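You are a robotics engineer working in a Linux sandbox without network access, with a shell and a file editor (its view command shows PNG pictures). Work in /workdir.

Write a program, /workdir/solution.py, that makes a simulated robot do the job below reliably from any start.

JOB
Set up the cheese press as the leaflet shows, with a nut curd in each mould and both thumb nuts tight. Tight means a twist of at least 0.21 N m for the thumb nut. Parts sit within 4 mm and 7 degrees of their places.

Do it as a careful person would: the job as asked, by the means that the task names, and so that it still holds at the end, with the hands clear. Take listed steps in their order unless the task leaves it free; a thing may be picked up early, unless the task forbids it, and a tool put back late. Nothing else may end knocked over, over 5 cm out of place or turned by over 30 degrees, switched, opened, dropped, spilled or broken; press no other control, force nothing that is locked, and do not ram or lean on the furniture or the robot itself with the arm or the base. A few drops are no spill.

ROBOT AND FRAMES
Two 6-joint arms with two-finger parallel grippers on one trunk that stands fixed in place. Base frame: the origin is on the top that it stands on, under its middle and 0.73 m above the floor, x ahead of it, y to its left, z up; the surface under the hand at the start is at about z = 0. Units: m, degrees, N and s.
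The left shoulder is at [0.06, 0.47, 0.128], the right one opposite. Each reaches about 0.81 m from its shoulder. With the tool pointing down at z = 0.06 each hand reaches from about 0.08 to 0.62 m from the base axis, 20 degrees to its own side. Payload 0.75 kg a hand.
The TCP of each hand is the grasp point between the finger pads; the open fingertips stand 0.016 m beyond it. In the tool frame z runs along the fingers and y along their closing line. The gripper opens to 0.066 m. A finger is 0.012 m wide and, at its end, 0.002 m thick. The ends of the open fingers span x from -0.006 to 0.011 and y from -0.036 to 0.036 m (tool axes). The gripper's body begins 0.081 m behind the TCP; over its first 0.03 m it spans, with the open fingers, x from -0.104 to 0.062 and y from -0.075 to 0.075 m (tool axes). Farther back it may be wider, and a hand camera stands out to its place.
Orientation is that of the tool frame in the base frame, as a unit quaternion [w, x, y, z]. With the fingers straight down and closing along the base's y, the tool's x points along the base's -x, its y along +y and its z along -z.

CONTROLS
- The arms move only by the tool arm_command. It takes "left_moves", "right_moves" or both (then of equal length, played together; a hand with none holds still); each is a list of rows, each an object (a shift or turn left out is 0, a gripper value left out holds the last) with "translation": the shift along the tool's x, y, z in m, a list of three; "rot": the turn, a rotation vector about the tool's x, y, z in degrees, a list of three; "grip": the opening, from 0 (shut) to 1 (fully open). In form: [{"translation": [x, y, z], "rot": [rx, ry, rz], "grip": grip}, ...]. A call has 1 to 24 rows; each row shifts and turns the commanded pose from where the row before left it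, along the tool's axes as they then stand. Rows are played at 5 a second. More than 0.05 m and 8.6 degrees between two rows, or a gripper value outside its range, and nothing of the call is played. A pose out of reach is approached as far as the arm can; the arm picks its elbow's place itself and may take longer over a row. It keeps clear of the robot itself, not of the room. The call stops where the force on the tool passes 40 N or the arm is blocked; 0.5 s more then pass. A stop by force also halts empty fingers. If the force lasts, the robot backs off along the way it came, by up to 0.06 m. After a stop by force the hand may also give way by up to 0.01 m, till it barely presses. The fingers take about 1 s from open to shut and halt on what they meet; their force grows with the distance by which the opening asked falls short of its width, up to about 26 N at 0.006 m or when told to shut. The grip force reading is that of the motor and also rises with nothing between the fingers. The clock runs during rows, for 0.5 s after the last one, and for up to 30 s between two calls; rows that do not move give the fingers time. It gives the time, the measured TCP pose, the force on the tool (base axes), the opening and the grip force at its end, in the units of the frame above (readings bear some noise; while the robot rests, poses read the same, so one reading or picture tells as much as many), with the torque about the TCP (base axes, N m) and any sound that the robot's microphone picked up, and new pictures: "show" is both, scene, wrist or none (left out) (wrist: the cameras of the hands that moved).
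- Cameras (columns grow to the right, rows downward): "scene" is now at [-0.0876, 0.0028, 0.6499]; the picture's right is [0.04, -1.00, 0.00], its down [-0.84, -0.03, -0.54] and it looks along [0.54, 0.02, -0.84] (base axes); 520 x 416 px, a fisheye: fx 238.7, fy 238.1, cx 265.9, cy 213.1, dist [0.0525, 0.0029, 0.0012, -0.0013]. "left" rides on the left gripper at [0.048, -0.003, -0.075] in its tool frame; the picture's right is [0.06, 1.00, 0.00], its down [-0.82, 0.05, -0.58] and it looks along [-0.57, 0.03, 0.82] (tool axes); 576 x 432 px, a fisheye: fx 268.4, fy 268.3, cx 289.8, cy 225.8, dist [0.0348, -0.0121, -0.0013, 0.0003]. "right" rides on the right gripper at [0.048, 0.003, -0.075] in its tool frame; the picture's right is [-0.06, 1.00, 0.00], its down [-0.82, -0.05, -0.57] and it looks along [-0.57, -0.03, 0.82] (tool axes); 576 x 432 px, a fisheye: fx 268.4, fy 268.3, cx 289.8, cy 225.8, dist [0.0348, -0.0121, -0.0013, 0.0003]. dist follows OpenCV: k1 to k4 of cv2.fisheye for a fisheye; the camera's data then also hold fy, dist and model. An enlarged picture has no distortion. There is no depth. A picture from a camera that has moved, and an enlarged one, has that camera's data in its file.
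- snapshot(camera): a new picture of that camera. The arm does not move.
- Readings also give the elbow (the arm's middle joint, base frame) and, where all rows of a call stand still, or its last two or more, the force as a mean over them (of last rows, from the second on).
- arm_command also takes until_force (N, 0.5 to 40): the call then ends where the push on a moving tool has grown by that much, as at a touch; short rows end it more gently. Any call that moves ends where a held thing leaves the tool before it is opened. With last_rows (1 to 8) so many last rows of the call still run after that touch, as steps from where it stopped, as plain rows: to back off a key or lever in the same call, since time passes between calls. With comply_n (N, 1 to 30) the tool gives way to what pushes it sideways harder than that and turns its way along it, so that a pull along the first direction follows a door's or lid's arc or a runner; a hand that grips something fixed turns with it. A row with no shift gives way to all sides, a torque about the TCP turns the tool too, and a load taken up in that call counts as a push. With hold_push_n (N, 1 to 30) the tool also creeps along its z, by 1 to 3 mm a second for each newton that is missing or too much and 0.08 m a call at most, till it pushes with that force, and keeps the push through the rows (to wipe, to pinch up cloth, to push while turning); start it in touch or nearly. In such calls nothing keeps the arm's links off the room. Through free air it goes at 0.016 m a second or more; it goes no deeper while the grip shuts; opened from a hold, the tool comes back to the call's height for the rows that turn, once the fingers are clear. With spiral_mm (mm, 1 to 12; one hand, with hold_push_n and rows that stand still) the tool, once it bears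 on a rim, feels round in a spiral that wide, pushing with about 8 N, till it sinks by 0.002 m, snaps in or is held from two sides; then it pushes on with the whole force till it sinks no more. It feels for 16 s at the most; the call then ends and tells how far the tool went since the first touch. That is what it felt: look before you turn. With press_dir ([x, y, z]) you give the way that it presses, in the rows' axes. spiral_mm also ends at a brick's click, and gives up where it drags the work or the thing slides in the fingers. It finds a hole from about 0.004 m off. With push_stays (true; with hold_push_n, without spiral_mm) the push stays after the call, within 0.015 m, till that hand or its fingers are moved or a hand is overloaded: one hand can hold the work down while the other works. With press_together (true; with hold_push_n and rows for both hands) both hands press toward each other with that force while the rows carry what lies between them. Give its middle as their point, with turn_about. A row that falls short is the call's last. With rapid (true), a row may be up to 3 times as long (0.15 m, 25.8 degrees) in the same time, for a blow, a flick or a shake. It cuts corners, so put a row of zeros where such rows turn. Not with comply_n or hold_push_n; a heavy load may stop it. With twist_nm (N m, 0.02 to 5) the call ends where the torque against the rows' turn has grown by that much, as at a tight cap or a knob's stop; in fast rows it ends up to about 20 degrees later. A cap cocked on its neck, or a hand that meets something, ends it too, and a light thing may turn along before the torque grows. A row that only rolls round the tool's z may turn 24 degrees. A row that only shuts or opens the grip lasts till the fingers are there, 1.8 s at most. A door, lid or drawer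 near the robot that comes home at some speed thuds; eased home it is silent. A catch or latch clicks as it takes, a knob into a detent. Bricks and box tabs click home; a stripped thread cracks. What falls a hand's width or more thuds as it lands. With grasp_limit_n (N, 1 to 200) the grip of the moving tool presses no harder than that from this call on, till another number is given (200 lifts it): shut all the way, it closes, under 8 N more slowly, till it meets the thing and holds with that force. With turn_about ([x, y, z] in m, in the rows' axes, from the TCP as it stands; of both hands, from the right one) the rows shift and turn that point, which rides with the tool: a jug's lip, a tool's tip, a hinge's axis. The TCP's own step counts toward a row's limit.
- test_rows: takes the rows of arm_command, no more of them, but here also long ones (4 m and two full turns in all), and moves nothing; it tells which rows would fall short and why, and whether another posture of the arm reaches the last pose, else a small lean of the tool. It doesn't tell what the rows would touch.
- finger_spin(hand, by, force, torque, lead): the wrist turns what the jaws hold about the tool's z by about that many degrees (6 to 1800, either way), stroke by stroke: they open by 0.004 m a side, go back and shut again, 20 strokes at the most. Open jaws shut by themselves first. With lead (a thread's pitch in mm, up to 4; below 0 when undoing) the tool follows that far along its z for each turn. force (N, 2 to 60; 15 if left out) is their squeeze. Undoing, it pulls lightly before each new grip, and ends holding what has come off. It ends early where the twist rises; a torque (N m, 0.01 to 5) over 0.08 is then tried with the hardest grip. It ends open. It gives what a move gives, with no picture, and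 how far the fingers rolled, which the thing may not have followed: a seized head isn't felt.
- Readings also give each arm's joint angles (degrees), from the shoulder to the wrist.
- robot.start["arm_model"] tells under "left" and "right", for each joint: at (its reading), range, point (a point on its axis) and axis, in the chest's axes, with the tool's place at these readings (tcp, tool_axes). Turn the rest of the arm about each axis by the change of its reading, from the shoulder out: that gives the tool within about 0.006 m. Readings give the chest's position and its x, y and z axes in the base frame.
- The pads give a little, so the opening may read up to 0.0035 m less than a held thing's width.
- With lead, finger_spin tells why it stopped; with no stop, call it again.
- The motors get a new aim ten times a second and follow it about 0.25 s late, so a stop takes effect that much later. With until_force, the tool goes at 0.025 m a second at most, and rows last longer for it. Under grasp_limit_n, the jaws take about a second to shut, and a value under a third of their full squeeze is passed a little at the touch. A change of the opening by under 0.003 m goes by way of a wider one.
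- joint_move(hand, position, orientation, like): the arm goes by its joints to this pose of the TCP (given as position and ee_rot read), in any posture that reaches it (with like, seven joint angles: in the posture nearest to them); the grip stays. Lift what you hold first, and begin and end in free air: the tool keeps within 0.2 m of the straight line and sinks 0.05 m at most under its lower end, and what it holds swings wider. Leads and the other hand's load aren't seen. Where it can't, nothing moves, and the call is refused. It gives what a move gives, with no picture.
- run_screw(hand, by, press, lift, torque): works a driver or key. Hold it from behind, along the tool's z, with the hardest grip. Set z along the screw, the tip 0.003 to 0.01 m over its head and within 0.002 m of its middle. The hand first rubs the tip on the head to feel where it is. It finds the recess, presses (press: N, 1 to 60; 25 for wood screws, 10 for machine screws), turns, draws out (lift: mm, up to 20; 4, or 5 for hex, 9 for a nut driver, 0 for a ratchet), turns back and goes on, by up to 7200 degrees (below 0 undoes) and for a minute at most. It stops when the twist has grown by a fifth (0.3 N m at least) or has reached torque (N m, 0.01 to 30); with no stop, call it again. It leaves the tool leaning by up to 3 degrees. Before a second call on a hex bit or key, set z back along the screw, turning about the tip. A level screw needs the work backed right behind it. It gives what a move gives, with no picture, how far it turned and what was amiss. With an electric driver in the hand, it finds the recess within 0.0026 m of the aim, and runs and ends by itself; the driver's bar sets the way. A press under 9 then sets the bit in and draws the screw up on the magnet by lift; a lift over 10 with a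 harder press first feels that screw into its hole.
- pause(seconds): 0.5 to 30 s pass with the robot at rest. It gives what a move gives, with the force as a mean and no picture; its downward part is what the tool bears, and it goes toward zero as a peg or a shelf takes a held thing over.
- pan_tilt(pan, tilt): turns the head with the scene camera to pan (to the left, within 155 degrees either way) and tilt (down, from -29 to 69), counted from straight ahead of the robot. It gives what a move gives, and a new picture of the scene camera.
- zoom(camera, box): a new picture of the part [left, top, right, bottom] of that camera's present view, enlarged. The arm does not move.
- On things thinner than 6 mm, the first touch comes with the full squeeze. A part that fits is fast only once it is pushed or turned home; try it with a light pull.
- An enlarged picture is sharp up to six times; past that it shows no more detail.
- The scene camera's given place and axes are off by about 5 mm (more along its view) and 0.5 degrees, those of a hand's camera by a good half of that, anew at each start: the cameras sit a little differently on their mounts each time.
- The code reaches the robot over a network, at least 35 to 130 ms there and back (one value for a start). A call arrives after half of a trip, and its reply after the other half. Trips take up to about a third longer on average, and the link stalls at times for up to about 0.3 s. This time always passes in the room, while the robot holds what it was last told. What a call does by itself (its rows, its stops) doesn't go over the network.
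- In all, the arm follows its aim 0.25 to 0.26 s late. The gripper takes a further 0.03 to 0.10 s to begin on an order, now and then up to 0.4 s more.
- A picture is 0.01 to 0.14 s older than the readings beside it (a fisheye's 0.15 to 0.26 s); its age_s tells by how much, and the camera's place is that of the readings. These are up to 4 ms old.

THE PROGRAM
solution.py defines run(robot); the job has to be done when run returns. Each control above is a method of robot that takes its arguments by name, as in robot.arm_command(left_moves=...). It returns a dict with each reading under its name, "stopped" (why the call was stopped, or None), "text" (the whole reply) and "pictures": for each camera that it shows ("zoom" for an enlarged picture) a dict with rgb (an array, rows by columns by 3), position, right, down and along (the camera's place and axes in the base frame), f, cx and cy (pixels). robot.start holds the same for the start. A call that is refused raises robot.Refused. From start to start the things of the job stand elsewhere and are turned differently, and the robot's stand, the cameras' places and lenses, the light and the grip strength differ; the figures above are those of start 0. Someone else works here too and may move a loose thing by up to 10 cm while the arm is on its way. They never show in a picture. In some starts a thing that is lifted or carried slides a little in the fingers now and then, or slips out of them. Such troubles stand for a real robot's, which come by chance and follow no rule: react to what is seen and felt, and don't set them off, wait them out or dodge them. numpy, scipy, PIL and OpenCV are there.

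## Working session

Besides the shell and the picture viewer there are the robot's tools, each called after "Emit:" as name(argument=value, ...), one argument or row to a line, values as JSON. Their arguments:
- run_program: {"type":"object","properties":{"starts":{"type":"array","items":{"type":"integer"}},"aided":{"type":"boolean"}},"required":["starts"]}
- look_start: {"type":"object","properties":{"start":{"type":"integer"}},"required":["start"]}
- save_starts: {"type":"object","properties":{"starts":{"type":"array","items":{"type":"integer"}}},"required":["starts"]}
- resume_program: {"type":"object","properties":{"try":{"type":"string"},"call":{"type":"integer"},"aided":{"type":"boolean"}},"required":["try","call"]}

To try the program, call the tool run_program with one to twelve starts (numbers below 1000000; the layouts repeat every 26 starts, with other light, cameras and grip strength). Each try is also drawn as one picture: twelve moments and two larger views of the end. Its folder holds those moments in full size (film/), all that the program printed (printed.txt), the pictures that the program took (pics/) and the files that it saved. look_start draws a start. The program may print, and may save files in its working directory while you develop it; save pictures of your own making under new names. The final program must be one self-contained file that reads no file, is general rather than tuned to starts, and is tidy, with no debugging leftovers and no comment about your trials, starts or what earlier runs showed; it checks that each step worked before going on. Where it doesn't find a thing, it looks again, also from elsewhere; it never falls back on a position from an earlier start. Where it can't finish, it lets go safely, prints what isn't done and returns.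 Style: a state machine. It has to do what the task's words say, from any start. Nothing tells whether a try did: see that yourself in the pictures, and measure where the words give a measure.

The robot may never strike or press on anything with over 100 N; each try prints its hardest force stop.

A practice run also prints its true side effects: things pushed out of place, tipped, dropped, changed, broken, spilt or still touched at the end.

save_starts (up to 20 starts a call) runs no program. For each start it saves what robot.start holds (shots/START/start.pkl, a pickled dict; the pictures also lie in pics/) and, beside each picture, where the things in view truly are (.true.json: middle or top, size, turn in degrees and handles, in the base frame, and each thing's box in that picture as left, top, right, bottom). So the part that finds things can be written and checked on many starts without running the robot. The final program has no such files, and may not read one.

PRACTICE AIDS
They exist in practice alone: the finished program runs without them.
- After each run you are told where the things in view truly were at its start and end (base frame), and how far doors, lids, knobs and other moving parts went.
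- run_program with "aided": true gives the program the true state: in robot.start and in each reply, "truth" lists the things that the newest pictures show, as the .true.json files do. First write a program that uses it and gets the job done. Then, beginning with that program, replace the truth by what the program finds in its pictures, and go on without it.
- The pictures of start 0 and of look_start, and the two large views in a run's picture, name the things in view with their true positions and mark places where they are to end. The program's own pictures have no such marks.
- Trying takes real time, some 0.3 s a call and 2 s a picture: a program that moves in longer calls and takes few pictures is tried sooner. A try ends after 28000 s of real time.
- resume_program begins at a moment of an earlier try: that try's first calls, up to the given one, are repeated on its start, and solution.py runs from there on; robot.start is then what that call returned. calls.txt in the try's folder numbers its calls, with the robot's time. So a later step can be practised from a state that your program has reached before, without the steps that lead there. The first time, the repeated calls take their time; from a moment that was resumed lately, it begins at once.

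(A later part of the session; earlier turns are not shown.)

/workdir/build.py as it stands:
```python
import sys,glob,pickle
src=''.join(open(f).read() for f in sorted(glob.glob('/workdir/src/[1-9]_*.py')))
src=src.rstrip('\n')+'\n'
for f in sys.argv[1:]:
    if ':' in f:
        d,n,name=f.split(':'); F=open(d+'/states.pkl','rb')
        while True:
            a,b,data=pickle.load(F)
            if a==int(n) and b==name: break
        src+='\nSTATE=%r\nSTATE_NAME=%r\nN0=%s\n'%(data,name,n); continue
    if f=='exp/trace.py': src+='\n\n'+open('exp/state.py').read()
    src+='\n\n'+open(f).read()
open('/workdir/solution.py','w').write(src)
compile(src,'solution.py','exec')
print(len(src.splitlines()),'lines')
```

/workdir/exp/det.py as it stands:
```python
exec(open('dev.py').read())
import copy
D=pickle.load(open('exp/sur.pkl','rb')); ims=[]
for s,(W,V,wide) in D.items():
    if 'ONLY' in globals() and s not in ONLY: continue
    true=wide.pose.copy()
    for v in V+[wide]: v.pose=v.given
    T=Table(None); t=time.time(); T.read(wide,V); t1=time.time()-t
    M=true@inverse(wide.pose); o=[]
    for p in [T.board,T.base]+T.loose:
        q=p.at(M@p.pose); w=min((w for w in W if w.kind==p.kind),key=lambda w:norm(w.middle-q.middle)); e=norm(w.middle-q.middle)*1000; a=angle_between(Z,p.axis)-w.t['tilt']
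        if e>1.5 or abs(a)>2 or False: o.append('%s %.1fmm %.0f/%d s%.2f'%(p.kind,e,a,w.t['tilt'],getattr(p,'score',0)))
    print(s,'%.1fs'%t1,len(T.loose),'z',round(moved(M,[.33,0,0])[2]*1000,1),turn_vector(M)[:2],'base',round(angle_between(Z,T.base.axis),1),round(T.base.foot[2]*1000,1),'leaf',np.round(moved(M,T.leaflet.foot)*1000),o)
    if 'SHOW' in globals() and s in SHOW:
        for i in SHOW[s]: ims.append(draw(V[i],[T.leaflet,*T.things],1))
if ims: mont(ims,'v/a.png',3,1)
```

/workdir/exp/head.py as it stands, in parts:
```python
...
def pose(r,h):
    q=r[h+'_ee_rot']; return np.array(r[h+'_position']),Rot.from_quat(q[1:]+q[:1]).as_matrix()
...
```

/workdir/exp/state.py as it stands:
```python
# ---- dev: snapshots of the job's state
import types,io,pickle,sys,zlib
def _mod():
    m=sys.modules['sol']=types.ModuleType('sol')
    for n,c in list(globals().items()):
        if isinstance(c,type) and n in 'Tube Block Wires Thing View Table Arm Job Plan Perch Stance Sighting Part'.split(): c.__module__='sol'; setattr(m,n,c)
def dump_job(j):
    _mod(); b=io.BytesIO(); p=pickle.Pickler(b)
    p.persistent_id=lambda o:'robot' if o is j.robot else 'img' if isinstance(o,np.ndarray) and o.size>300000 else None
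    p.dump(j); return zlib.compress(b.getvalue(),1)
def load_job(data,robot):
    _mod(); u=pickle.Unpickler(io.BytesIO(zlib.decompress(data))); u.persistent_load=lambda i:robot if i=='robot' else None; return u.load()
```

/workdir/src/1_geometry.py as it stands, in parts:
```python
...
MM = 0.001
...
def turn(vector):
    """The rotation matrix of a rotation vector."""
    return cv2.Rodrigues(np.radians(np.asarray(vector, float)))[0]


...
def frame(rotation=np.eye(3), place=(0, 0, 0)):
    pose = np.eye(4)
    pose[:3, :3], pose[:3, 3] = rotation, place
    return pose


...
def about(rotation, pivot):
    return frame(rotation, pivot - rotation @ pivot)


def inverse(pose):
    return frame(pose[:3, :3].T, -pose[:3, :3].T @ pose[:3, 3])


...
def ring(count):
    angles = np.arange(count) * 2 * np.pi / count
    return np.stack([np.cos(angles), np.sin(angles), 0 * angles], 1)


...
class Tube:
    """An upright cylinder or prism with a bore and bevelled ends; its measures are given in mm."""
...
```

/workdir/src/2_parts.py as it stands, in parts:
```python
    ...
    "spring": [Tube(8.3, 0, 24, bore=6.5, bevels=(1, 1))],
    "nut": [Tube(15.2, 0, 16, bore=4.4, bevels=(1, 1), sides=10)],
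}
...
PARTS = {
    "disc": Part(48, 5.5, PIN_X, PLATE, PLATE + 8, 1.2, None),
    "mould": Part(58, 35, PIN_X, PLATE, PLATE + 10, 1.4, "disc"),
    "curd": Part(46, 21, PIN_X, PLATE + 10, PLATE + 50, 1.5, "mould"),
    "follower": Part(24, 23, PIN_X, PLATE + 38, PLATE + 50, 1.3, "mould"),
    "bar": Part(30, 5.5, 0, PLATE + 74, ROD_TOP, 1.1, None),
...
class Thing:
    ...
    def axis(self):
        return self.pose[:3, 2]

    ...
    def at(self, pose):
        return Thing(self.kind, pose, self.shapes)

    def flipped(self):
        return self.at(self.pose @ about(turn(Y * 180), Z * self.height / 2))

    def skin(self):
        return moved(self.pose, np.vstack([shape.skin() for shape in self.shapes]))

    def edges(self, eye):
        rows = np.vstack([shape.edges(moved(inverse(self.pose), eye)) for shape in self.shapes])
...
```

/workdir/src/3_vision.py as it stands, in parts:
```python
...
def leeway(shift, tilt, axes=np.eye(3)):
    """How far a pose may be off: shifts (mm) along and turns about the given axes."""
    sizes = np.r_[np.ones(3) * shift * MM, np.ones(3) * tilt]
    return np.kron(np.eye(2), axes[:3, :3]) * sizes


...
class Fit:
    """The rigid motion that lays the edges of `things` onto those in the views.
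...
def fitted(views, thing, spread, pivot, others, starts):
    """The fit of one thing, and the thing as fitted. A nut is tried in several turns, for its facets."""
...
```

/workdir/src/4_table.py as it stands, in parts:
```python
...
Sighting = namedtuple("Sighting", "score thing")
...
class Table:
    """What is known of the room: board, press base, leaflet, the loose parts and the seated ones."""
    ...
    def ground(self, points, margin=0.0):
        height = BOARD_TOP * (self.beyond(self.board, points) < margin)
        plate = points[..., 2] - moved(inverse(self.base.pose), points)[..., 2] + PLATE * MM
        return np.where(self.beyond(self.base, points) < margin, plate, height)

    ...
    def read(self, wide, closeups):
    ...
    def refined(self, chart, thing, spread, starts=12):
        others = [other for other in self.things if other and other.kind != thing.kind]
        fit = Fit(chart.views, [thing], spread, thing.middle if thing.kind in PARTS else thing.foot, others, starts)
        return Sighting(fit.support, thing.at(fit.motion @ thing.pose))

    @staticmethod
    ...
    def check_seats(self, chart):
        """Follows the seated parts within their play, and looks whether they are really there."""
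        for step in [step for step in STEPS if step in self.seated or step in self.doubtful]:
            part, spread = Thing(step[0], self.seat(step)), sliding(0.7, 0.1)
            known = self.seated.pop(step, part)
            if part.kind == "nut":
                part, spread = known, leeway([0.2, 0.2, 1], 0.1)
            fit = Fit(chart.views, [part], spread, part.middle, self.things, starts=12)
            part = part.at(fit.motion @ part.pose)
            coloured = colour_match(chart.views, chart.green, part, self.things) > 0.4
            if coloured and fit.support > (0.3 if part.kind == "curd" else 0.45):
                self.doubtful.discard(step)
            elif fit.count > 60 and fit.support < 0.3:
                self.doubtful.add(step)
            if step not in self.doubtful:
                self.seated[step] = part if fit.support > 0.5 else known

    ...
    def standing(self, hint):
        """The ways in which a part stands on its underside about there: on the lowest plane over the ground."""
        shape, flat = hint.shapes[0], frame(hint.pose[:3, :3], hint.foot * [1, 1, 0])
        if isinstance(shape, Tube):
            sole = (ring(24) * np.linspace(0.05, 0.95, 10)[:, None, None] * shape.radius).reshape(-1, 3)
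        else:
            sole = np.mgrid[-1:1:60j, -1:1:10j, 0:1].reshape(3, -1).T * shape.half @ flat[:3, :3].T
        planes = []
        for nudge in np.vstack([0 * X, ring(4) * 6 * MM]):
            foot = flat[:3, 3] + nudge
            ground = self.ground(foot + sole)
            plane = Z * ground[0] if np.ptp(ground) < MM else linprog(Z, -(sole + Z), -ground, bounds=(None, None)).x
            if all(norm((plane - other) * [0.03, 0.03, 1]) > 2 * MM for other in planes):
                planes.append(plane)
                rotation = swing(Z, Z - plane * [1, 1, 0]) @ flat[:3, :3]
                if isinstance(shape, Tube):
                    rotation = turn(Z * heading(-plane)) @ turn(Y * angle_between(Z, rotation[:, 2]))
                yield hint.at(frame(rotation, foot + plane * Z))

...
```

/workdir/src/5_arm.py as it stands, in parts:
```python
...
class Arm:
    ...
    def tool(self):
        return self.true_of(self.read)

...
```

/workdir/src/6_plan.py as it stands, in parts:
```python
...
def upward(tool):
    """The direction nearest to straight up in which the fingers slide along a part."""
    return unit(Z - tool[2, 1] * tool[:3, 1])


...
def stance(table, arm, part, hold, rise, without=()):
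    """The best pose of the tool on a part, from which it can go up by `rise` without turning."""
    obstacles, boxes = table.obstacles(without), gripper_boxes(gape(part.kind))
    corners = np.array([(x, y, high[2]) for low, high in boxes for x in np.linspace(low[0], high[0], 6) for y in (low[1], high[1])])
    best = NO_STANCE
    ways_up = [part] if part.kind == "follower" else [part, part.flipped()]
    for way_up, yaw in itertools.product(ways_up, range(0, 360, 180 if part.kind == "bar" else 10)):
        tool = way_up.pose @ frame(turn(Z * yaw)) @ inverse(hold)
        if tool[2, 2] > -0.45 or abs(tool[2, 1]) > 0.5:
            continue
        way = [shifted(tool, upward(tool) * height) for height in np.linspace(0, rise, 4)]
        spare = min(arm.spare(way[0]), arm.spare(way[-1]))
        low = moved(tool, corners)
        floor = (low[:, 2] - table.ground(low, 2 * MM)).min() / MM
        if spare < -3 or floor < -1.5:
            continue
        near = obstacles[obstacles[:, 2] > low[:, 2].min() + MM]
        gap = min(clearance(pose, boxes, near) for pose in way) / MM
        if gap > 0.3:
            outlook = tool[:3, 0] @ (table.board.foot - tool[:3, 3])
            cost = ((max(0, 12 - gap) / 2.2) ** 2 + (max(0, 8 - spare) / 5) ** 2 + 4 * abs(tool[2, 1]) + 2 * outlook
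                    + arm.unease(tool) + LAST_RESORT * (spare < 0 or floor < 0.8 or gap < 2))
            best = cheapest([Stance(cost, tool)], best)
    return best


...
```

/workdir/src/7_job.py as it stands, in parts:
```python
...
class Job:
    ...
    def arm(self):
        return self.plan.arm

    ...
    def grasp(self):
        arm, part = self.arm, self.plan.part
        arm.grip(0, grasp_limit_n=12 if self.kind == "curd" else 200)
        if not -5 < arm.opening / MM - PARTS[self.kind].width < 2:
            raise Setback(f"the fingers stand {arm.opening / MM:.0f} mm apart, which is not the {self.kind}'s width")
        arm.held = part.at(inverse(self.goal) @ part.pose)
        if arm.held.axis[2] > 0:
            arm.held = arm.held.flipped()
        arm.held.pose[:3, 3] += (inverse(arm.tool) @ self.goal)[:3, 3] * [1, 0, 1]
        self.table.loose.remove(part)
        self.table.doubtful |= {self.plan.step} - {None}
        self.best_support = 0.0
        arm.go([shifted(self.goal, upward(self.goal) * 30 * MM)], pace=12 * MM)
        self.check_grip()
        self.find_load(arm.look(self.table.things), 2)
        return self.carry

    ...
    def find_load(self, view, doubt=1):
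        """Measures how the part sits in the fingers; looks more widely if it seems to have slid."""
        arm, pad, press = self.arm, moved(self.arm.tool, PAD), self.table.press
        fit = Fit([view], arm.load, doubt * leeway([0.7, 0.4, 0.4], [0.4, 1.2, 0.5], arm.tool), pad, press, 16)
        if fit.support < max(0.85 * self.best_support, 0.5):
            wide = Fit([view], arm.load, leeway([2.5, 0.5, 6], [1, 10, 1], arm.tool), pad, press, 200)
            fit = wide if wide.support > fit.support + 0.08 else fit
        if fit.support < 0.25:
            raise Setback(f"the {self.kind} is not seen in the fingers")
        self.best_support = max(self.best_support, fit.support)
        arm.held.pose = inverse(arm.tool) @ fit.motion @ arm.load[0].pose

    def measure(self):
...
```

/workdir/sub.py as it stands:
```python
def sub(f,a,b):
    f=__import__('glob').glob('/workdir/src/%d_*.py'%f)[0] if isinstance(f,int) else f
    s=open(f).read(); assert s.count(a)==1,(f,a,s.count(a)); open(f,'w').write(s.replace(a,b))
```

```bash
cd /workdir && python3 - <<'E'
from sub import sub
sub(2,'''    "nut": [Tube(15.2, 0, 16, bore=4.4, bevels=(1, 1), sides=10)],''','''    "nut": [Tube(8.5, 0, 5, bore=4.3), Tube(15.6, 5, 16, bore=4.3, bevels=(0.9, 0.9), sides=10)],''')
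sub(2,'''    def flipped(self):
        return self.at(self.pose @ about(turn(Y * 180), Z * self.height / 2))
''','''    def flipped(self):
        return self.at(self.pose @ about(turn(Y * 180), Z * self.height / 2))

    def ways_up(self):
        """The part and, if it is alike at both ends, the same part with its ends exchanged."""
        return [self] if self.kind in ("follower", "nut") else [self, self.flipped()]
''')
sub(6,'''    ways_up = [part] if part.kind == "follower" else [part, part.flipped()]
    for way_up, yaw in itertools.product(ways_up, range''','''    for way_up, yaw in itertools.product(part.ways_up(), range''')
sub(7,'''        arm.held = part.at(inverse(self.goal) @ part.pose)
        if arm.held.axis[2] > 0:
            arm.held = arm.held.flipped()
''','''        arm.held = max(part.at(inverse(self.goal) @ part.pose).ways_up(), key=lambda way: way.axis @ self.plan.hold[:3, 2])
''')
sub(4,'''        fit = Fit(chart.views, [thing], spread, thing.middle if thing.kind in PARTS else thing.foot, others, starts)
        return Sighting(fit.support, thing.at(fit.motion @ thing.pose))
''','''        fit, thing = fitted(chart.views, thing, spread, thing.middle if thing.kind in PARTS else thing.foot, others, starts)
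        return Sighting(fit.support, thing)
''')
sub(4,'''            fit = Fit(chart.views, [part], spread, part.middle, self.things, starts=12)
            part = part.at(fit.motion @ part.pose)
''','''            fit, part = fitted(chart.views, part, spread, part.middle, self.things, starts=12)
''')
sub(4,'''        shape, flat = hint.shapes[0], frame(hint.pose[:3, :3], hint.foot * [1, 1, 0])
        if isinstance(shape, Tube):
            sole = (ring(24) * np.linspace(0.05, 0.95, 10)[:, None, None] * shape.radius).reshape(-1, 3)
        else:
            sole = np.mgrid[-1:1:60j, -1:1:10j, 0:1].reshape(3, -1).T * shape.half @ flat[:3, :3].T
''','''        flat = frame(hint.pose[:3, :3], hint.foot * [1, 1, 0])
        if hint.kind == "bar":
            sole = np.mgrid[-1:1:60j, -1:1:10j, 0:1].reshape(3, -1).T * hint.shapes[0].half @ flat[:3, :3].T
        else:
            sole = np.vstack([ring(24) * share * tube.radius + tube.low * Z
                              for tube in hint.shapes for share in np.linspace(0.05, 0.95, 10)])
''')
sub(4,'''            plane = Z * ground[0] if np.ptp(ground) < MM else linprog(Z, -(sole + Z), -ground, bounds=(None, None)).x
''','''            plane = Z * ground[0]
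            if np.ptp(ground) > MM:
                plane = linprog(Z, -sole * [1, 1, 0] - Z, sole[:, 2] - ground, bounds=(None, None)).x
''')
sub(7,'''        fit = Fit([view], arm.load, doubt * leeway([0.7, 0.4, 0.4], [0.4, 1.2, 0.5], arm.tool), pad, press, 16)
        if fit.support < max(0.85 * self.best_support, 0.5):
            wide = Fit([view], arm.load, leeway([2.5, 0.5, 6], [1, 10, 1], arm.tool), pad, press, 200)
            fit = wide if wide.support > fit.support + 0.08 else fit
''','''        fit, load = fitted([view], *arm.load, doubt * leeway([0.7, 0.4, 0.4], [0.4, 1.2, 0.5], arm.tool), pad, press, 16)
        if fit.support < max(0.85 * self.best_support, 0.5):
            slope = np.c_[np.cross(arm.tool[:3, 1], upward(arm.tool)), arm.tool[:3, 1], upward(arm.tool)]
            wide = fitted([view], *arm.load, leeway([1.5, 0.5, 6], [1, 8, 1], slope), pad, press, 200)
            fit, load = wide if wide[0].support > fit.support + 0.08 else (fit, load)
''')
sub(7,'''        arm.held.pose = inverse(arm.tool) @ fit.motion @ arm.load[0].pose
''','''        arm.held.pose = inverse(arm.tool) @ load.pose
''')
s=open('exp/det.py').read().replace("T=Table(None)","T=Table(None,[])")
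open('exp/det.py','w').write(s)
E
python3 exp/det.py
```

```text
Traceback (most recent call last):
  File "/workdir/exp/det.py", line 8, in <module>
    T=Table(None,[]); t=time.time(); T.read(wide,V); t1=time.time()-t
                                     ~~~~~~^^^^^^^^
  File "/workdir/src/4_table.py", line 101, in read
    self.find_loose(chart, kind)
    ~~~~~~~~~~~~~~~^^^^^^^^^^^^^
  File "/workdir/src/4_table.py", line 181, in find_loose
    found += [self.identify(chart, hint) for score, hint in hints if score > 0.15]
              ~~~~~~~~~~~~~^^^^^^^^^^^^^
  File "/workdir/src/4_table.py", line 201, in identify
    guesses = best_of((chart.matches(thing, 0.012)[0] for thing in postures(hint)), 3)
  File "/workdir/src/4_table.py", line 8, in best_of
    return sorted(itertools.starmap(Sighting, sightings), key=lambda sighting: -sighting.score)[:count]
           ~~~~~~^^^^^^^^^^^^^^^^^^^^^^^^^^^^^^^^^^^^^^^^^^^^^^^^^^^^^^^^^^^^^^^^^^^^^^^^^^^^^^
  File "/workdir/src/4_table.py", line 201, in <genexpr>
    guesses = best_of((chart.matches(thing, 0.012)[0] for thing in postures(hint)), 3)
                                                                   ~~~~~~~~^^^^^^
  File "/workdir/src/4_table.py", line 223, in standing
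    if isinstance(shape, Tube):
                  ^^^^^
NameError: name 'shape' is not defined. Did you mean: 'gape'?
```

```bash
cd /workdir && python3 - <<'E'
from sub import sub
sub(4,'''                if isinstance(shape, Tube):
''','''                if hint.kind != "bar":
''')
E
python3 exp/det.py; python3 -c "S=33;exec(open('exp/mock.py').read())" | tail -3
```

```text
26 9.4s 13 z -0.9 [-0.14 -0.21] base 0.0 10.0 leaf [625. -81. 133.] ['disc 2.0mm 0/0 s0.00', 'mould 1.6mm 0/0 s0.00', 'nut 1.9mm 0/0 s0.00']
27 10.9s 13 z -0.3 [ 0.   -0.03] base 0.0 10.0 leaf [ 624. -111.  133.] ['curd 1.6mm 0/21 s0.00', 'follower 4.4mm 0/26 s0.00']
28 8.4s 13 z -0.4 [-0.05 -0.03] base 0.0 10.0 leaf [629. -15. 133.] []
29 9.7s 13 z -0.3 [-0.06 -0.08] base 0.9 8.1 leaf [634. -13. 133.] ['base 2.1mm -0/1 s0.00', 'curd 0.1mm -2/17 s0.00', 'spring 2.7mm 0/90 s0.00']
30 9.1s 13 z -0.6 [-0.09 -0.15] base 0.0 10.0 leaf [625. -59. 133.] ['disc 1.6mm 0/0 s0.00', 'curd 1.7mm 0/21 s0.00', 'mould 3.1mm -0/13 s0.00']
32 10.9s 13 z -0.3 [-0.02 -0.02] base 0.0 10.0 leaf [625. -12. 133.] []
33 9.8s 13 z -0.3 [ 0.01 -0.06] base 0.0 10.0 leaf [ 625. -110.  133.] ['curd 0.2mm -2/20 s0.00']
34 9.7s 13 z -0.9 [-0.07 -0.09] base 0.0 10.0 leaf [628.  31. 133.] ['disc 1.6mm 0/0 s0.00', 'spring 1.7mm 0/0 s0.00', 'nut 1.5mm 0/0 s0.00']
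35 9.3s 13 z -0.5 [ 0.12 -0.12] base 1.0 8.0 leaf [625. -10. 133.] ['base 2.8mm 0/1 s0.00', 'mould 1.6mm 0/0 s0.00']
36 8.9s 13 z -0.4 [-0.04 -0.09] base 0.0 10.0 leaf [627. -21. 133.] ['mould 1.8mm 1/13 s0.00', 'nut 1.4mm -5/16 s0.00']
37 8.3s 13 z -0.4 [ 0.06 -0.13] base 0.0 10.0 leaf [632.   9. 133.] ['mould 1.7mm -0/13 s0.00']
38 8.2s 13 z -0.3 [-0.04 -0.05] base 0.0 10.0 leaf [ 633. -114.  133.] []
The press is set up and both thumb nuts are tight.
```

```bash
cd /workdir && python3 build.py exp/trace.py && df -h . | tail -1 && du -sh runs
```

```text
1874 lines
/dev/vda        252G  7.4G   74G  10% /
5.0G	runs
```

Emit:
run_program(
  starts=[53,54,55,56,57,58,59,60,61,62,63,64],
)

```text
start 53: the program ran to its end; ended at 1220 s after 950 calls; force stops 0; side effects: none; picture: runs/029_start53/film.png
truly, at the start (base frame, m): press base middle [0.347, -0.128, 0.083], turned 90.0 degrees; drain disc middle [0.385, 0.216, 0.015], turned 28.0 degrees; drain disc middle [0.45, -0.435, 0.015], turned 107.0 degrees; cheese mould middle [0.178, 0.028, 0.032], turned 0.0 degrees; cheese mould middle [0.164, -0.258, 0.03], turned -70.0 degrees; nut curd middle [0.179, 0.202, 0.021], turned 90.0 degrees; nut curd middle [0.243, -0.096, 0.024], turned -71.0 degrees; wooden follower middle [0.482, 0.007, 0.028], turned 0.0 degrees; wooden follower middle [0.289, -0.478, 0.026], turned 109.0 degrees; press spring middle [0.324, 0.198, 0.022], turned -58.0 degrees; press spring middle [0.48, -0.292, 0.022], turned -156.0 degrees; cross bar middle [0.425, -0.11, 0.016], turned -90.0 degrees; thumb nut middle [0.273, 0.248, 0.018], turned 138.0 degrees; thumb nut middle [0.546, -0.385, 0.008], turned 5.0 degrees; green prep board middle [0.35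, -0.11, 0.005], turned -90.0 degrees; leaflet middle [0.623, -0.11, 0.133], turned -90.0 degrees
truly, at the end (base frame, m): press base middle [0.346, -0.127, 0.083], turned 90.0 degrees; cheese mould middle [0.345, -0.17, 0.051], turned 51.0 degrees; cheese mould middle [0.345, -0.087, 0.051], turned -9.0 degrees; wooden follower middle [0.345, -0.087, 0.082], turned 31.0 degrees; wooden follower middle [0.346, -0.17, 0.082], turned 78.0 degrees; press spring middle [0.345, -0.028, 0.124], turned -87.0 degrees; press spring middle [0.345, -0.226, 0.124], turned 173.0 degrees; cross bar middle [0.345, -0.127, 0.106], turned -90.0 degrees; thumb nut middle [0.345, -0.027, 0.144], turned 78.0 degrees; thumb nut middle [0.346, -0.227, 0.144], turned 45.0 degrees; cream cloth middle [0.357, 0.4, 0.009], its own corners [[0.234, 0.305, 0.001], [0.241, 0.456, 0.001], [0.479, 0.5, 0.001], [0.478, 0.34, 0.001]], 43% lying open; red cloth middle [0.339, -0.614, 0.005], its own corners [[0.474, -0.544, 0.001], [0.467, -0.689, 0.001], [0.217, -0.715, 0.001], [0.209, -0.578, 0.001]], 56% lying open; green prep board middle [0.35, -0.11, 0.005], turned -90.0 degrees; leaflet middle [0.623, -0.11, 0.133], turned -90.0 degrees
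The press is set up and both thumb nuts are tight.

start 54: the program ran to its end; ended at 1074 s after 864 calls; force stops 0; side effects: none; picture: runs/029_start54/film.png
truly, at the start (base frame, m): press base middle [0.298, -0.059, 0.083], turned -91.0 degrees; drain disc middle [0.136, 0.12, 0.005], turned 21.0 degrees; drain disc middle [0.282, -0.338, 0.015], turned 115.0 degrees; cheese mould middle [0.429, 0.157, 0.035], turned 109.0 degrees; cheese mould middle [0.405, -0.406, 0.035], turned 124.0 degrees; nut curd middle [0.349, 0.226, 0.024], turned 14.0 degrees; nut curd middle [0.172, -0.125, 0.021], turned 62.0 degrees; wooden follower middle [0.282, 0.274, 0.028], turned 172.0 degrees; wooden follower middle [0.205, -0.304, 0.028], turned -14.0 degrees; press spring middle [0.289, 0.141, 0.022], turned -127.0 degrees; press spring middle [0.163, -0.016, 0.008], turned -91.0 degrees; cross bar middle [0.418, -0.062, 0.016], turned -91.0 degrees; thumb nut middle [0.497, 0.291, 0.018], turned -75.0 degrees; thumb nut middle [0.47, -0.141, 0.018], turned -3.0 degrees; green prep board middle [0.343, -0.06, 0.005], turned -91.0 degrees; cream cloth middle [0.357, 0.45, 0.009], its own corners [[0.234, 0.355, 0.001], [0.241, 0.506, 0.001], [0.479, 0.551, 0.001], [0.478, 0.39, 0.001]], 43% lying open
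truly, at the end (base frame, m): press base middle [0.299, -0.059, 0.083], turned -91.0 degrees; cheese mould middle [0.299, -0.102, 0.051], turned 107.0 degrees; cheese mould middle [0.3, -0.016, 0.051], turned 114.0 degrees; wooden follower middle [0.299, -0.016, 0.082], turned -179.0 degrees; wooden follower middle [0.299, -0.102, 0.082], turned -16.0 degrees; press spring middle [0.301, 0.04, 0.124], turned -117.0 degrees; press spring middle [0.296, -0.16, 0.124], turned -81.0 degrees; cross bar middle [0.3, -0.058, 0.106], turned -91.0 degrees; thumb nut middle [0.302, 0.041, 0.144], turned -170.0 degrees; thumb nut middle [0.297, -0.159, 0.144], turned 75.0 degrees; cream cloth middle [0.357, 0.45, 0.009], its own corners [[0.234, 0.355, 0.001], [0.241, 0.506, 0.001], [0.479, 0.551, 0.001], [0.478, 0.39, 0.001]], 43% lying open; red cloth middle [0.34, -0.564, 0.005], its own corners [[0.475, -0.494, 0.001], [0.468, -0.639, 0.001], [0.217, -0.665, 0.001], [0.21, -0.528, 0.001]], 56% lying open; green prep board middle [0.343, -0.06, 0.005], turned -91.0 degrees
The press is set up and both thumb nuts are tight.

start 55: the program ran to its end; ended at 1339 s after 1036 calls; force stops 0; side effects: none; picture: runs/029_start55/film.png
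truly, at the start (base frame, m): press base middle [0.238, -0.126, 0.082], turned -170.0 degrees; drain disc middle [0.17, 0.196, 0.01], turned 22.0 degrees; drain disc middle [0.394, -0.349, 0.015], turned 82.0 degrees; cheese mould middle [0.507, 0.353, 0.031], turned -165.0 degrees; cheese mould middle [0.262, 0.021, 0.035], turned -171.0 degrees; nut curd middle [0.36, 0.223, 0.024], turned 135.0 degrees; nut curd middle [0.249, -0.387, 0.02], turned 81.0 degrees; wooden follower middle [0.394, 0.364, 0.024], turned 175.0 degrees; wooden follower middle [0.165, 0.016, 0.018], turned 149.0 degrees; press spring middle [0.171, 0.25, 0.008], turned -90.0 degrees; press spring middle [0.502, -0.08, 0.022], turned 76.0 degrees; cross bar middle [0.463, 0.083, 0.016], turned 98.0 degrees; thumb nut middle [0.286, 0.314, 0.018], turned -92.0 degrees; thumb nut middle [0.377, -0.287, 0.018], turned -122.0 degrees; green prep board middle [0.35, -0.01, 0.005], turned -90.0 degrees; leaflet middle [0.635, -0.012, 0.133], turned -90.0 degrees
truly, at the end (base frame, m): press base middle [0.238, -0.125, 0.082], turned -172.0 degrees; cheese mould middle [0.196, -0.13, 0.049], turned 36.0 degrees; cheese mould middle [0.279, -0.119, 0.05], turned -163.0 degrees; wooden follower middle [0.279, -0.118, 0.081], turned -130.0 degrees; wooden follower middle [0.195, -0.13, 0.08], turned 167.0 degrees; press spring middle [0.336, -0.111, 0.124], turned 106.0 degrees; cross bar middle [0.237, -0.125, 0.104], turned -172.0 degrees; thumb nut middle [0.336, -0.111, 0.144], turned -171.0 degrees; thumb nut middle [0.138, -0.14, 0.141], turned -32.0 degrees; cream cloth middle [0.357, 0.5, 0.009], its own corners [[0.234, 0.405, 0.001], [0.241, 0.556, 0.001], [0.479, 0.601, 0.001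], [0.478, 0.44, 0.001]], 43% lying open; red cloth middle [0.34, -0.514, 0.005], its own corners [[0.475, -0.444, 0.001], [0.468, -0.589, 0.001], [0.217, -0.615, 0.001], [0.21, -0.478, 0.001]], 56% lying open; green prep board middle [0.35, -0.01, 0.005], turned -90.0 degrees
The press is set up and both thumb nuts are tight.

start 56: the program ran to its end; ended at 1103 s after 801 calls; force stops 0; side effects: none; picture: runs/029_start56/film.png
truly, at the start (base frame, m): press base middle [0.305, -0.06, 0.083], turned -90.0 degrees; drain disc middle [0.204, 0.262, 0.015], turned 158.0 degrees; drain disc middle [0.271, -0.344, 0.015], turned 12.0 degrees; cheese mould middle [0.341, 0.288, 0.035], turned 168.0 degrees; cheese mould middle [0.509, -0.428, 0.03], turned -102.0 degrees; nut curd middle [0.421, 0.059, 0.024], turned 28.0 degrees; nut curd middle [0.178, -0.091, 0.021], turned -79.0 degrees; wooden follower middle [0.489, 0.228, 0.028], turned -167.0 degrees; wooden follower middle [0.191, -0.364, 0.028], turned -153.0 degrees; press spring middle [0.167, 0.027, 0.012], turned 131.0 degrees; press spring middle [0.392, -0.417, 0.022], turned -158.0 degrees; cross bar middle [0.42, -0.171, 0.016], turned -105.0 degrees; thumb nut middle [0.262, 0.106, 0.018], turned 71.0 degrees; thumb nut middle [0.242, -0.248, 0.018], turned -91.0 degrees; green prep board middle [0.35, -0.06, 0.005], turned -90.0 degrees; cream cloth middle [0.357, 0.45, 0.009], its own corners [[0.234, 0.355, 0.001], [0.241, 0.506, 0.001], [0.479, 0.551, 0.001], [0.478, 0.39, 0.001]], 43% lying open
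truly, at the end (base frame, m): press base middle [0.307, -0.059, 0.083], turned -91.0 degrees; cheese mould middle [0.305, -0.102, 0.051], turned 158.0 degrees; cheese mould middle [0.306, -0.017, 0.051], turned -164.0 degrees; wooden follower middle [0.307, -0.017, 0.082], turned -132.0 degrees; wooden follower middle [0.306, -0.102, 0.082], turned -158.0 degrees; press spring middle [0.309, 0.041, 0.124], turned 120.0 degrees; press spring middle [0.305, -0.159, 0.124], turned -169.0 degrees; cross bar middle [0.307, -0.059, 0.106], turned -91.0 degrees; thumb nut middle [0.308, 0.041, 0.144], turned -29.0 degrees; thumb nut middle [0.305, -0.159, 0.144], turned -16.0 degrees; cream cloth middle [0.357, 0.45, 0.009], its own corners [[0.234, 0.355, 0.001], [0.241, 0.506, 0.001], [0.479, 0.551, 0.001], [0.478, 0.39, 0.001]], 43% lying open; red cloth middle [0.34, -0.564, 0.005], its own corners [[0.475, -0.494, 0.001], [0.468, -0.639, 0.001], [0.217, -0.665, 0.001], [0.21, -0.528, 0.001]], 56% lying open; green prep board middle [0.35, -0.06, 0.005], turned -90.0 degrees
Setback in reach: the disc is no longer where it was
The press is set up and both thumb nuts are tight.

start 57: the program ran to its end; ended at 1018 s after 805 calls; force stops 0; side effects: none; picture: runs/029_start57/film.png
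truly, at the start (base frame, m): press base middle [0.305, -0.01, 0.083], turned -90.0 degrees; drain disc middle [0.192, 0.267, 0.015], turned 69.0 degrees; drain disc middle [0.194, -0.296, 0.015], turned 54.0 degrees; cheese mould middle [0.171, 0.165, 0.031], turned -23.0 degrees; cheese mould middle [0.192, -0.069, 0.035], turned -1.0 degrees; nut curd middle [0.43, 0.163, 0.024], turned -95.0 degrees; nut curd middle [0.435, -0.368, 0.024], turned 165.0 degrees; wooden follower middle [0.352, 0.294, 0.028], turned -120.0 degrees; wooden follower middle [0.281, -0.24, 0.028], turned -75.0 degrees; press spring middle [0.258, 0.363, 0.012], turned 88.0 degrees; press spring middle [0.269, -0.296, 0.022], turned 2.0 degrees; cross bar middle [0.425, -0.01, 0.016], turned -90.0 degrees; thumb nut middle [0.506, 0.329, 0.018], turned 129.0 degrees; thumb nut middle [0.491, -0.049, 0.018], turned 52.0 degrees; green prep board middle [0.35, -0.01, 0.005], turned -90.0 degrees; cream cloth middle [0.357, 0.5, 0.009], its own corners [[0.234, 0.405, 0.001], [0.241, 0.556, 0.001], [0.479, 0.601, 0.001], [0.478, 0.44, 0.001]], 43% lying open
truly, at the end (base frame, m): press base middle [0.305, -0.01, 0.083], turned -90.0 degrees; cheese mould middle [0.305, 0.032, 0.051], turned 37.0 degrees; cheese mould middle [0.303, -0.051, 0.051], turned -101.0 degrees; wooden follower middle [0.304, 0.032, 0.082], turned -110.0 degrees; wooden follower middle [0.303, -0.051, 0.082], turned -82.0 degrees; press spring middle [0.304, 0.09, 0.124], turned 88.0 degrees; press spring middle [0.304, -0.109, 0.124], turned -1.0 degrees; cross bar middle [0.305, -0.011, 0.106], turned -90.0 degrees; thumb nut middle [0.305, 0.09, 0.144], turned 45.0 degrees; thumb nut middle [0.305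, -0.11, 0.144], turned 154.0 degrees; cream cloth middle [0.357, 0.5, 0.009], its own corners [[0.234, 0.405, 0.001], [0.241, 0.556, 0.001], [0.479, 0.601, 0.001], [0.478, 0.44, 0.001]], 43% lying open; red cloth middle [0.34, -0.514, 0.005], its own corners [[0.475, -0.444, 0.001], [0.468, -0.589, 0.001], [0.217, -0.615, 0.001], [0.21, -0.478, 0.001]], 56% lying open; green prep board middle [0.35, -0.01, 0.005], turned -90.0 degrees
Setback in reach: the follower is no longer where it was
The press is set up and both thumb nuts are tight.

start 58: the program ran to its end; ended at 1098 s after 781 calls; force stops 0; side effects: none; picture: runs/029_start58/film.png
truly, at the start (base frame, m): press base middle [0.283, 0.055, 0.083], turned -80.0 degrees; drain disc middle [0.179, 0.285, 0.012], turned 142.0 degrees; drain disc middle [0.178, -0.282, 0.012], turned 86.0 degrees; cheese mould middle [0.299, 0.283, 0.035], turned 89.0 degrees; cheese mould middle [0.536, -0.343, 0.03], turned -31.0 degrees; nut curd middle [0.161, 0.178, 0.014], turned -145.0 degrees; nut curd middle [0.158, -0.101, 0.014], turned 153.0 degrees; wooden follower middle [0.395, 0.152, 0.028], turned -88.0 degrees; wooden follower middle [0.43, -0.265, 0.028], turned -27.0 degrees; press spring middle [0.338, 0.369, 0.012], turned 130.0 degrees; press spring middle [0.309, -0.178, 0.022], turned -59.0 degrees; cross bar middle [0.425, -0.01, 0.016], turned -90.0 degrees; thumb nut middle [0.498, 0.325, 0.018], turned -4.0 degrees; thumb nut middle [0.347, -0.124, 0.018], turned 86.0 degrees; red cloth middle [0.339, -0.514, 0.005], its own corners [[0.474, -0.444, 0.001], [0.467, -0.589, 0.001], [0.217, -0.615, 0.001], [0.209, -0.478, 0.001]], 56% lying open; cream cloth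 middle [0.357, 0.5, 0.009], its own corners [[0.234, 0.405, 0.001], [0.241, 0.556, 0.001], [0.479, 0.6, 0.001], [0.478, 0.44, 0.001]], 43% lying open
truly, at the end (base frame, m): press base middle [0.283, 0.055, 0.083], turned -80.0 degrees; cheese mould middle [0.29, 0.014, 0.051], turned 109.0 degrees; cheese mould middle [0.276, 0.098, 0.051], turned 27.0 degrees; wooden follower middle [0.275, 0.098, 0.082], turned -69.0 degrees; wooden follower middle [0.289, 0.013, 0.082], turned -48.0 degrees; press spring middle [0.265, 0.153, 0.124], turned 140.0 degrees; press spring middle [0.299, -0.043, 0.124], turned -69.0 degrees; cross bar middle [0.284, 0.055, 0.106], turned -80.0 degrees; thumb nut middle [0.266, 0.153, 0.144], turned -101.0 degrees; thumb nut middle [0.3, -0.044, 0.144], turned -166.0 degrees; cream cloth middle [0.357, 0.5, 0.009], its own corners [[0.234, 0.405, 0.001], [0.241, 0.556, 0.001], [0.479, 0.6, 0.001], [0.478, 0.44, 0.001]], 43% lying open; red cloth middle [0.339, -0.514, 0.005], its own corners [[0.474, -0.444, 0.001], [0.467, -0.589, 0.001], [0.217, -0.615, 0.001], [0.209, -0.478, 0.001]], 56% lying open; green prep board middle [0.35, -0.01, 0.005], turned -90.0 degrees
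The press is set up and both thumb nuts are tight.

start 59: the program ran to its end; ended at 630 s after 439 calls; force stops 0; side effects: none; picture: runs/029_start59/film.png
truly, at the start (base frame, m): press base middle [0.293, -0.146, 0.083], turned 41.0 degrees; drain disc middle [0.405, 0.06, 0.015], turned 45.0 degrees; drain disc middle [0.184, -0.319, 0.013], turned -155.0 degrees; cheese mould middle [0.166, 0.056, 0.03], turned 74.0 degrees; cheese mould middle [0.375, -0.37, 0.035], turned 134.0 degrees; nut curd middle [0.523, 0.184, 0.02], turned 78.0 degrees; nut curd middle [0.176, -0.39, 0.02], turned 1.0 degrees; wooden follower middle [0.324, 0.207, 0.028], turned 22.0 degrees; wooden follower middle [0.22, -0.461, 0.028], turned 168.0 degrees; press spring middle [0.405, 0.271, 0.008], turned 2.0 degrees; press spring middle [0.482, -0.327, 0.022], turned -151.0 degrees; cross bar middle [0.477, -0.127, 0.016], turned -100.0 degrees; thumb nut middle [0.178, 0.2, 0.01], turned 25.0 degrees; thumb nut middle [0.462, -0.435, 0.018], turned 69.0 degrees; red cloth middle [0.339, -0.614, 0.005], its own corners [[0.474, -0.544, 0.001], [0.467, -0.689, 0.001], [0.217, -0.715, 0.001], [0.209, -0.578, 0.001]], 56% lying open; green prep board middle [0.35, -0.11, 0.005], turned -90.0 degrees
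truly, at the end (base frame, m): press base middle [0.293, -0.146, 0.083], turned 41.0 degrees; drain disc middle [0.324, -0.119, 0.031], turned 76.0 degrees; cheese mould middle [0.261, -0.172, 0.051], turned 82.0 degrees; cheese mould middle [0.325, -0.118, 0.051], turned 115.0 degrees; nut curd middle [0.26, -0.172, 0.05], turned 28.0 degrees; nut curd middle [0.01, -0.223, 0.022], turned 115.0 degrees; wooden follower middle [0.324, 0.207, 0.028], turned 22.0 degrees; wooden follower middle [0.22, -0.461, 0.028], turned 168.0 degrees; press spring middle [0.482, -0.327, 0.022], turned -151.0 degrees; cross bar middle [0.477, -0.127, 0.016], turned -100.0 degrees; thumb nut middle [0.178, 0.2, 0.01], turned 24.0 degrees; thumb nut middle [0.462, -0.435, 0.018], turned 69.0 degrees; cream cloth middle [0.357, 0.4, 0.009], its own corners [[0.234, 0.305, 0.001], [0.241, 0.456, 0.001], [0.479, 0.5, 0.001], [0.478, 0.34, 0.001]], 43% lying open; red cloth middle [0.339, -0.614, 0.005], its own corners [[0.474, -0.544, 0.001], [0.467, -0.689, 0.001], [0.217, -0.715, 0.001], [0.209, -0.578, 0.001]], 56% lying open; green prep board middle [0.35, -0.11, 0.005], turned -90.0 degrees; leaflet middle [0.623, -0.11, 0.133], turned -90.0 degrees
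Setback in release: the left arm out of reach
Setback in carry: the right arm stopped in row 9 (right hand): the held thing left the tool; the commanded pose is now the measured one
Setback in carry: the right arm stopped in row 7 (right hand): the held thing left the tool; the commanded pose is now the measured one
Setback in search: no curd is to be seen
Setback in search: no curd is to be seen
Setback in search: no curd is to be seen
Setback in search: no curd is to be seen
Not done: 1 x curd to be put on the press; 2 x follower to be put on the press; 1 x bar to be put on the press; 2 x spring to be put on the press; 2 x nut to be put on the press; 2 x nut to be tightened

start 60: the program ran to its end; ended at 683 s after 539 calls; force stops 0; side effects: none; picture: runs/029_start60/film.png
truly, at the start (base frame, m): press base middle [0.303, 0.033, 0.083], turned -90.0 degrees; drain disc middle [0.375, 0.315, 0.015], turned 100.0 degrees; drain disc middle [0.322, -0.252, 0.015], turned 57.0 degrees; cheese mould middle [0.161, 0.32, 0.03], turned 107.0 degrees; cheese mould middle [0.537, -0.282, 0.03], turned -89.0 degrees; nut curd middle [0.458, 0.405, 0.02], turned 172.0 degrees; nut curd middle [0.444, -0.262, 0.024], turned 152.0 degrees; wooden follower middle [0.465, 0.25, 0.028], turned -100.0 degrees; wooden follower middle [0.194, -0.254, 0.028], turned -124.0 degrees; press spring middle [0.379, 0.16, 0.022], turned 54.0 degrees; press spring middle [0.19, 0.024, 0.022], turned 171.0 degrees; cross bar middle [0.477, 0.015, 0.016], turned -100.0 degrees; thumb nut middle [0.354, 0.226, 0.018], turned -169.0 degrees; thumb nut middle [0.192, -0.142, 0.018], turned 55.0 degrees; green prep board middle [0.348, 0.032, 0.005],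 turned -90.0 degrees; leaflet middle [0.627, 0.03, 0.133], turned -91.0 degrees
truly, at the end (base frame, m): press base middle [0.303, 0.033, 0.083], turned -90.0 degrees; cheese mould middle [0.303, -0.008, 0.051], turned 76.0 degrees; cheese mould middle [0.304, 0.073, 0.051], turned -154.0 degrees; wooden follower middle [0.303, 0.074, 0.082], turned -79.0 degrees; wooden follower middle [0.303, -0.009, 0.082], turned -124.0 degrees; press spring middle [0.379, 0.16, 0.022], turned 54.0 degrees; press spring middle [0.301, -0.067, 0.124], turned -168.0 degrees; cross bar middle [0.304, 0.032, 0.106], turned -90.0 degrees; thumb nut middle [0.354, 0.226, 0.018], turned -169.0 degrees; thumb nut middle [0.192, -0.142, 0.018], turned 55.0 degrees; red cloth middle [0.34, -0.464, 0.005], its own corners [[0.475, -0.394, 0.001], [0.468, -0.539, 0.001], [0.217, -0.565, 0.001], [0.21, -0.428, 0.001]], 56% lying open; cream cloth middle [0.357, 0.55, 0.009], its own corners [[0.234, 0.455, 0.001], [0.241, 0.606, 0.001], [0.479, 0.651, 0.001], [0.478, 0.49, 0.001]], 43% lying open; green prep board middle [0.348, 0.032, 0.005], turned -90.0 degrees
Setback in prepare: there is no way to take a spring to the press
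Setback in prepare: there is no way to take a spring to the press
Setback in prepare: there is no way to take a spring to the press
Setback in prepare: there is no way to take a spring to the press
Setback in prepare: there is no way to take a spring to the press
Not done: 1 x spring to be put on the press; 2 x nut to be put on the press; 2 x nut to be tightened

start 61: the program ran to its end; ended at 1067 s after 812 calls; force stops 0; side effects: none; picture: runs/029_start61/film.png
truly, at the start (base frame, m): press base middle [0.252, 0.073, 0.082], turned 173.0 degrees; drain disc middle [0.31, 0.194, 0.015], turned 124.0 degrees; drain disc middle [0.427, -0.277, 0.015], turned 89.0 degrees; cheese mould middle [0.209, 0.332, 0.035], turned -171.0 degrees; cheese mould middle [0.347, -0.346, 0.035], turned 1.0 degrees; nut curd middle [0.481, 0.348, 0.024], turned 79.0 degrees; nut curd middle [0.524, -0.354, 0.02], turned 156.0 degrees; wooden follower middle [0.443, 0.221, 0.028], turned 22.0 degrees; wooden follower middle [0.169, -0.111, 0.023], turned -2.0 degrees; press spring middle [0.536, 0.233, 0.012], turned -135.0 degrees; press spring middle [0.484, -0.022, 0.022], turned 33.0 degrees; cross bar middle [0.425, -0.01, 0.016], turned -90.0 degrees; thumb nut middle [0.163, 0.236, 0.008], turned 157.0 degrees; thumb nut middle [0.343, -0.068, 0.018], turned -24.0 degrees; green prep board middle [0.35, -0.01, 0.005], turned -90.0 degrees; leaflet middle [0.623, -0.01, 0.133], turned -90.0 degrees
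truly, at the end (base frame, m): press base middle [0.251, 0.073, 0.082], turned 172.0 degrees; cheese mould middle [0.292, 0.067, 0.05], turned -147.0 degrees; cheese mould middle [0.209, 0.078, 0.049], turned 134.0 degrees; wooden follower middle [0.209, 0.078, 0.08], turned 64.0 degrees; wooden follower middle [0.291, 0.068, 0.081], turned 24.0 degrees; press spring middle [0.152, 0.087, 0.121], turned 72.0 degrees; press spring middle [0.349, 0.059, 0.124], turned 3.0 degrees; cross bar middle [0.251, 0.073, 0.105], turned -8.0 degrees; thumb nut middle [0.152, 0.086, 0.141], turned 151.0 degrees; thumb nut middle [0.35, 0.06, 0.144], turned -7.0 degrees; cream cloth middle [0.357, 0.5, 0.009], its own corners [[0.234, 0.405, 0.001], [0.241, 0.556, 0.001], [0.479, 0.6, 0.001], [0.478, 0.44, 0.001]], 43% lying open; red cloth middle [0.339, -0.514, 0.005], its own corners [[0.474, -0.444, 0.001], [0.467, -0.589, 0.001], [0.217, -0.615, 0.001], [0.209, -0.478, 0.001]], 56% lying open; green prep board middle [0.35, -0.01, 0.005], turned -90.0 degrees
The press is set up and both thumb nuts are tight.

start 62: the program ran to its end; ended at 1037 s after 776 calls; force stops 0; side effects: none; picture: runs/029_start62/film.png
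truly, at the start (base frame, m): press base middle [0.305, -0.01, 0.083], turned -90.0 degrees; drain disc middle [0.399, 0.365, 0.011], turned 128.0 degrees; drain disc middle [0.187, -0.344, 0.014], turned -103.0 degrees; cheese mould middle [0.265, 0.317, 0.035], turned 155.0 degrees; cheese mould middle [0.512, -0.367, 0.031], turned -116.0 degrees; nut curd middle [0.36, 0.216, 0.024], turned 26.0 degrees; nut curd middle [0.262, -0.277, 0.024], turned 18.0 degrees; wooden follower middle [0.437, 0.207, 0.028], turned 170.0 degrees; wooden follower middle [0.369, -0.328, 0.028], turned 62.0 degrees; press spring middle [0.173, -0.018, 0.012], turned -162.0 degrees; press spring middle [0.273, -0.345, 0.022], turned 104.0 degrees; cross bar middle [0.425, -0.01, 0.016], turned -90.0 degrees; thumb nut middle [0.497, 0.183, 0.018], turned 2.0 degrees; thumb nut middle [0.179, -0.117, 0.01], turned 147.0 degrees; green prep board middle [0.35, -0.01, 0.005], turned -90.0 degrees; leaflet middle [0.627, -0.02, 0.133], turned -91.0 degrees
truly, at the end (base frame, m): press base middle [0.305, -0.01, 0.083], turned -90.0 degrees; cheese mould middle [0.305, 0.033, 0.051], turned -86.0 degrees; cheese mould middle [0.306, -0.052, 0.051], turned 47.0 degrees; wooden follower middle [0.305, 0.032, 0.082], turned -170.0 degrees; wooden follower middle [0.307, -0.053, 0.082], turned 42.0 degrees; press spring middle [0.306, 0.09, 0.124], turned 168.0 degrees; press spring middle [0.306, -0.109, 0.124], turned 100.0 degrees; cross bar middle [0.305, -0.01, 0.106], turned -90.0 degrees; thumb nut middle [0.306, 0.09, 0.144], turned -108.0 degrees; thumb nut middle [0.305, -0.11, 0.144], turned -58.0 degrees; cream cloth middle [0.357, 0.5, 0.009], its own corners [[0.234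, 0.405, 0.001], [0.241, 0.556, 0.001], [0.479, 0.601, 0.001], [0.478, 0.44, 0.001]], 43% lying open; red cloth middle [0.34, -0.514, 0.005], its own corners [[0.475, -0.444, 0.001], [0.468, -0.589, 0.001], [0.217, -0.615, 0.001], [0.21, -0.478, 0.001]], 56% lying open; green prep board middle [0.35, -0.01, 0.005], turned -90.0 degrees
The press is set up and both thumb nuts are tight.

start 63: the program ran to its end; ended at 1069 s after 776 calls; force stops 0; side effects: none; picture: runs/029_start63/film.png
truly, at the start (base frame, m): press base middle [0.305, 0.04, 0.083], turned -90.0 degrees; drain disc middle [0.29, 0.281, 0.015], turned -50.0 degrees; drain disc middle [0.146, -0.271, 0.005], turned -171.0 degrees; cheese mould middle [0.445, 0.303, 0.035], turned 66.0 degrees; cheese mould middle [0.516, -0.32, 0.03], turned 175.0 degrees; nut curd middle [0.177, 0.237, 0.02], turned 94.0 degrees; nut curd middle [0.179, -0.155, 0.021], turned 88.0 degrees; wooden follower middle [0.169, 0.158, 0.023], turned -24.0 degrees; wooden follower middle [0.18, 0.013, 0.025], turned -172.0 degrees; press spring middle [0.319, 0.222, 0.022], turned -163.0 degrees; press spring middle [0.242, -0.292, 0.022], turned -153.0 degrees; cross bar middle [0.441, 0.055, 0.016], turned -73.0 degrees; thumb nut middle [0.201, 0.357, 0.018], turned -23.0 degrees; thumb nut middle [0.306, -0.306, 0.018], turned 172.0 degrees; green prep board middle [0.35, 0.04, 0.005], turned -90.0 degrees; leaflet middle [0.632, 0.014, 0.133], turned -90.0 degrees
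truly, at the end (base frame, m): press base middle [0.306, 0.04, 0.083], turned -90.0 degrees; cheese mould middle [0.306, -0.003, 0.051], turned 85.0 degrees; cheese mould middle [0.306, 0.082, 0.051], turned 85.0 degrees; wooden follower middle [0.305, 0.081, 0.082], turned -73.0 degrees; wooden follower middle [0.305, -0.004, 0.082], turned -133.0 degrees; press spring middle [0.306, 0.14, 0.124], turned -176.0 degrees; press spring middle [0.304, -0.059, 0.124], turned -153.0 degrees; cross bar middle [0.306, 0.039, 0.106], turned -90.0 degrees; thumb nut middle [0.306, 0.14, 0.144], turned -154.0 degrees; thumb nut middle [0.305, -0.06, 0.144], turned -73.0 degrees; red cloth middle [0.339, -0.464, 0.005], its own corners [[0.474, -0.394, 0.001], [0.467, -0.539, 0.001], [0.217, -0.565, 0.001], [0.209, -0.428, 0.001]], 56% lying open; cream cloth middle [0.357, 0.55, 0.009], its own corners [[0.234, 0.455, 0.001], [0.241, 0.606, 0.001], [0.479, 0.65, 0.001], [0.478, 0.49, 0.001]], 43% lying open; green prep board middle [0.35, 0.04, 0.005], turned -90.0 degrees
The press is set up and both thumb nuts are tight.

start 64: the program ran to its end; ended at 1150 s after 899 calls; force stops 0; side effects: none; picture: runs/029_start64/film.png
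truly, at the start (base frame, m): press base middle [0.305, -0.11, 0.083], turned -90.0 degrees; drain disc middle [0.141, -0.016, 0.005], turned -54.0 degrees; drain disc middle [0.416, -0.442, 0.015], turned -10.0 degrees; cheese mould middle [0.537, 0.207, 0.03], turned -17.0 degrees; cheese mould middle [0.375, -0.314, 0.035], turned -5.0 degrees; nut curd middle [0.273, 0.227, 0.024], turned -33.0 degrees; nut curd middle [0.217, -0.006, 0.024], turned -101.0 degrees; wooden follower middle [0.425, 0.054, 0.028], turned 79.0 degrees; wooden follower middle [0.326, -0.396, 0.028], turned 117.0 degrees; press spring middle [0.301, 0.113, 0.022], turned 27.0 degrees; press spring middle [0.177, -0.309, 0.012], turned 36.0 degrees; cross bar middle [0.425, -0.11, 0.016], turned -90.0 degrees; thumb nut middle [0.378, 0.185, 0.018], turned -173.0 degrees; thumb nut middle [0.217, -0.163, 0.018], turned -74.0 degrees; green prep board middle [0.35, -0.11, 0.005], turned -90.0 degrees; leaflet middle [0.632, -0.114, 0.133], turned -91.0 degrees
truly, at the end (base frame, m): press base middle [0.305, -0.11, 0.083], turned -90.0 degrees; cheese mould middle [0.304, -0.151, 0.051], turned -20.0 degrees; cheese mould middle [0.304, -0.068, 0.051], turned -15.0 degrees; wooden follower middle [0.305, -0.068, 0.082], turned -70.0 degrees; wooden follower middle [0.304, -0.151, 0.082], turned 118.0 degrees; press spring middle [0.303, -0.011, 0.124], turned 17.0 degrees; press spring middle [0.304, -0.209, 0.124], turned 30.0 degrees; cross bar middle [0.304, -0.11, 0.106], turned -90.0 degrees; thumb nut middle [0.304, -0.01, 0.144], turned -167.0 degrees; thumb nut middle [0.305, -0.21, 0.144], turned 75.0 degrees; cream cloth middle [0.357, 0.4, 0.009], its own corners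 [[0.234, 0.305, 0.001], [0.241, 0.456, 0.001], [0.479, 0.501, 0.001], [0.478, 0.34, 0.001]], 43% lying open; red cloth middle [0.34, -0.614, 0.005], its own corners [[0.475, -0.544, 0.001], [0.468, -0.689, 0.001], [0.217, -0.715, 0.001], [0.21, -0.578, 0.001]], 56% lying open; green prep board middle [0.35, -0.11, 0.005], turned -90.0 degrees
The press is set up and both thumb nuts are tight.
```

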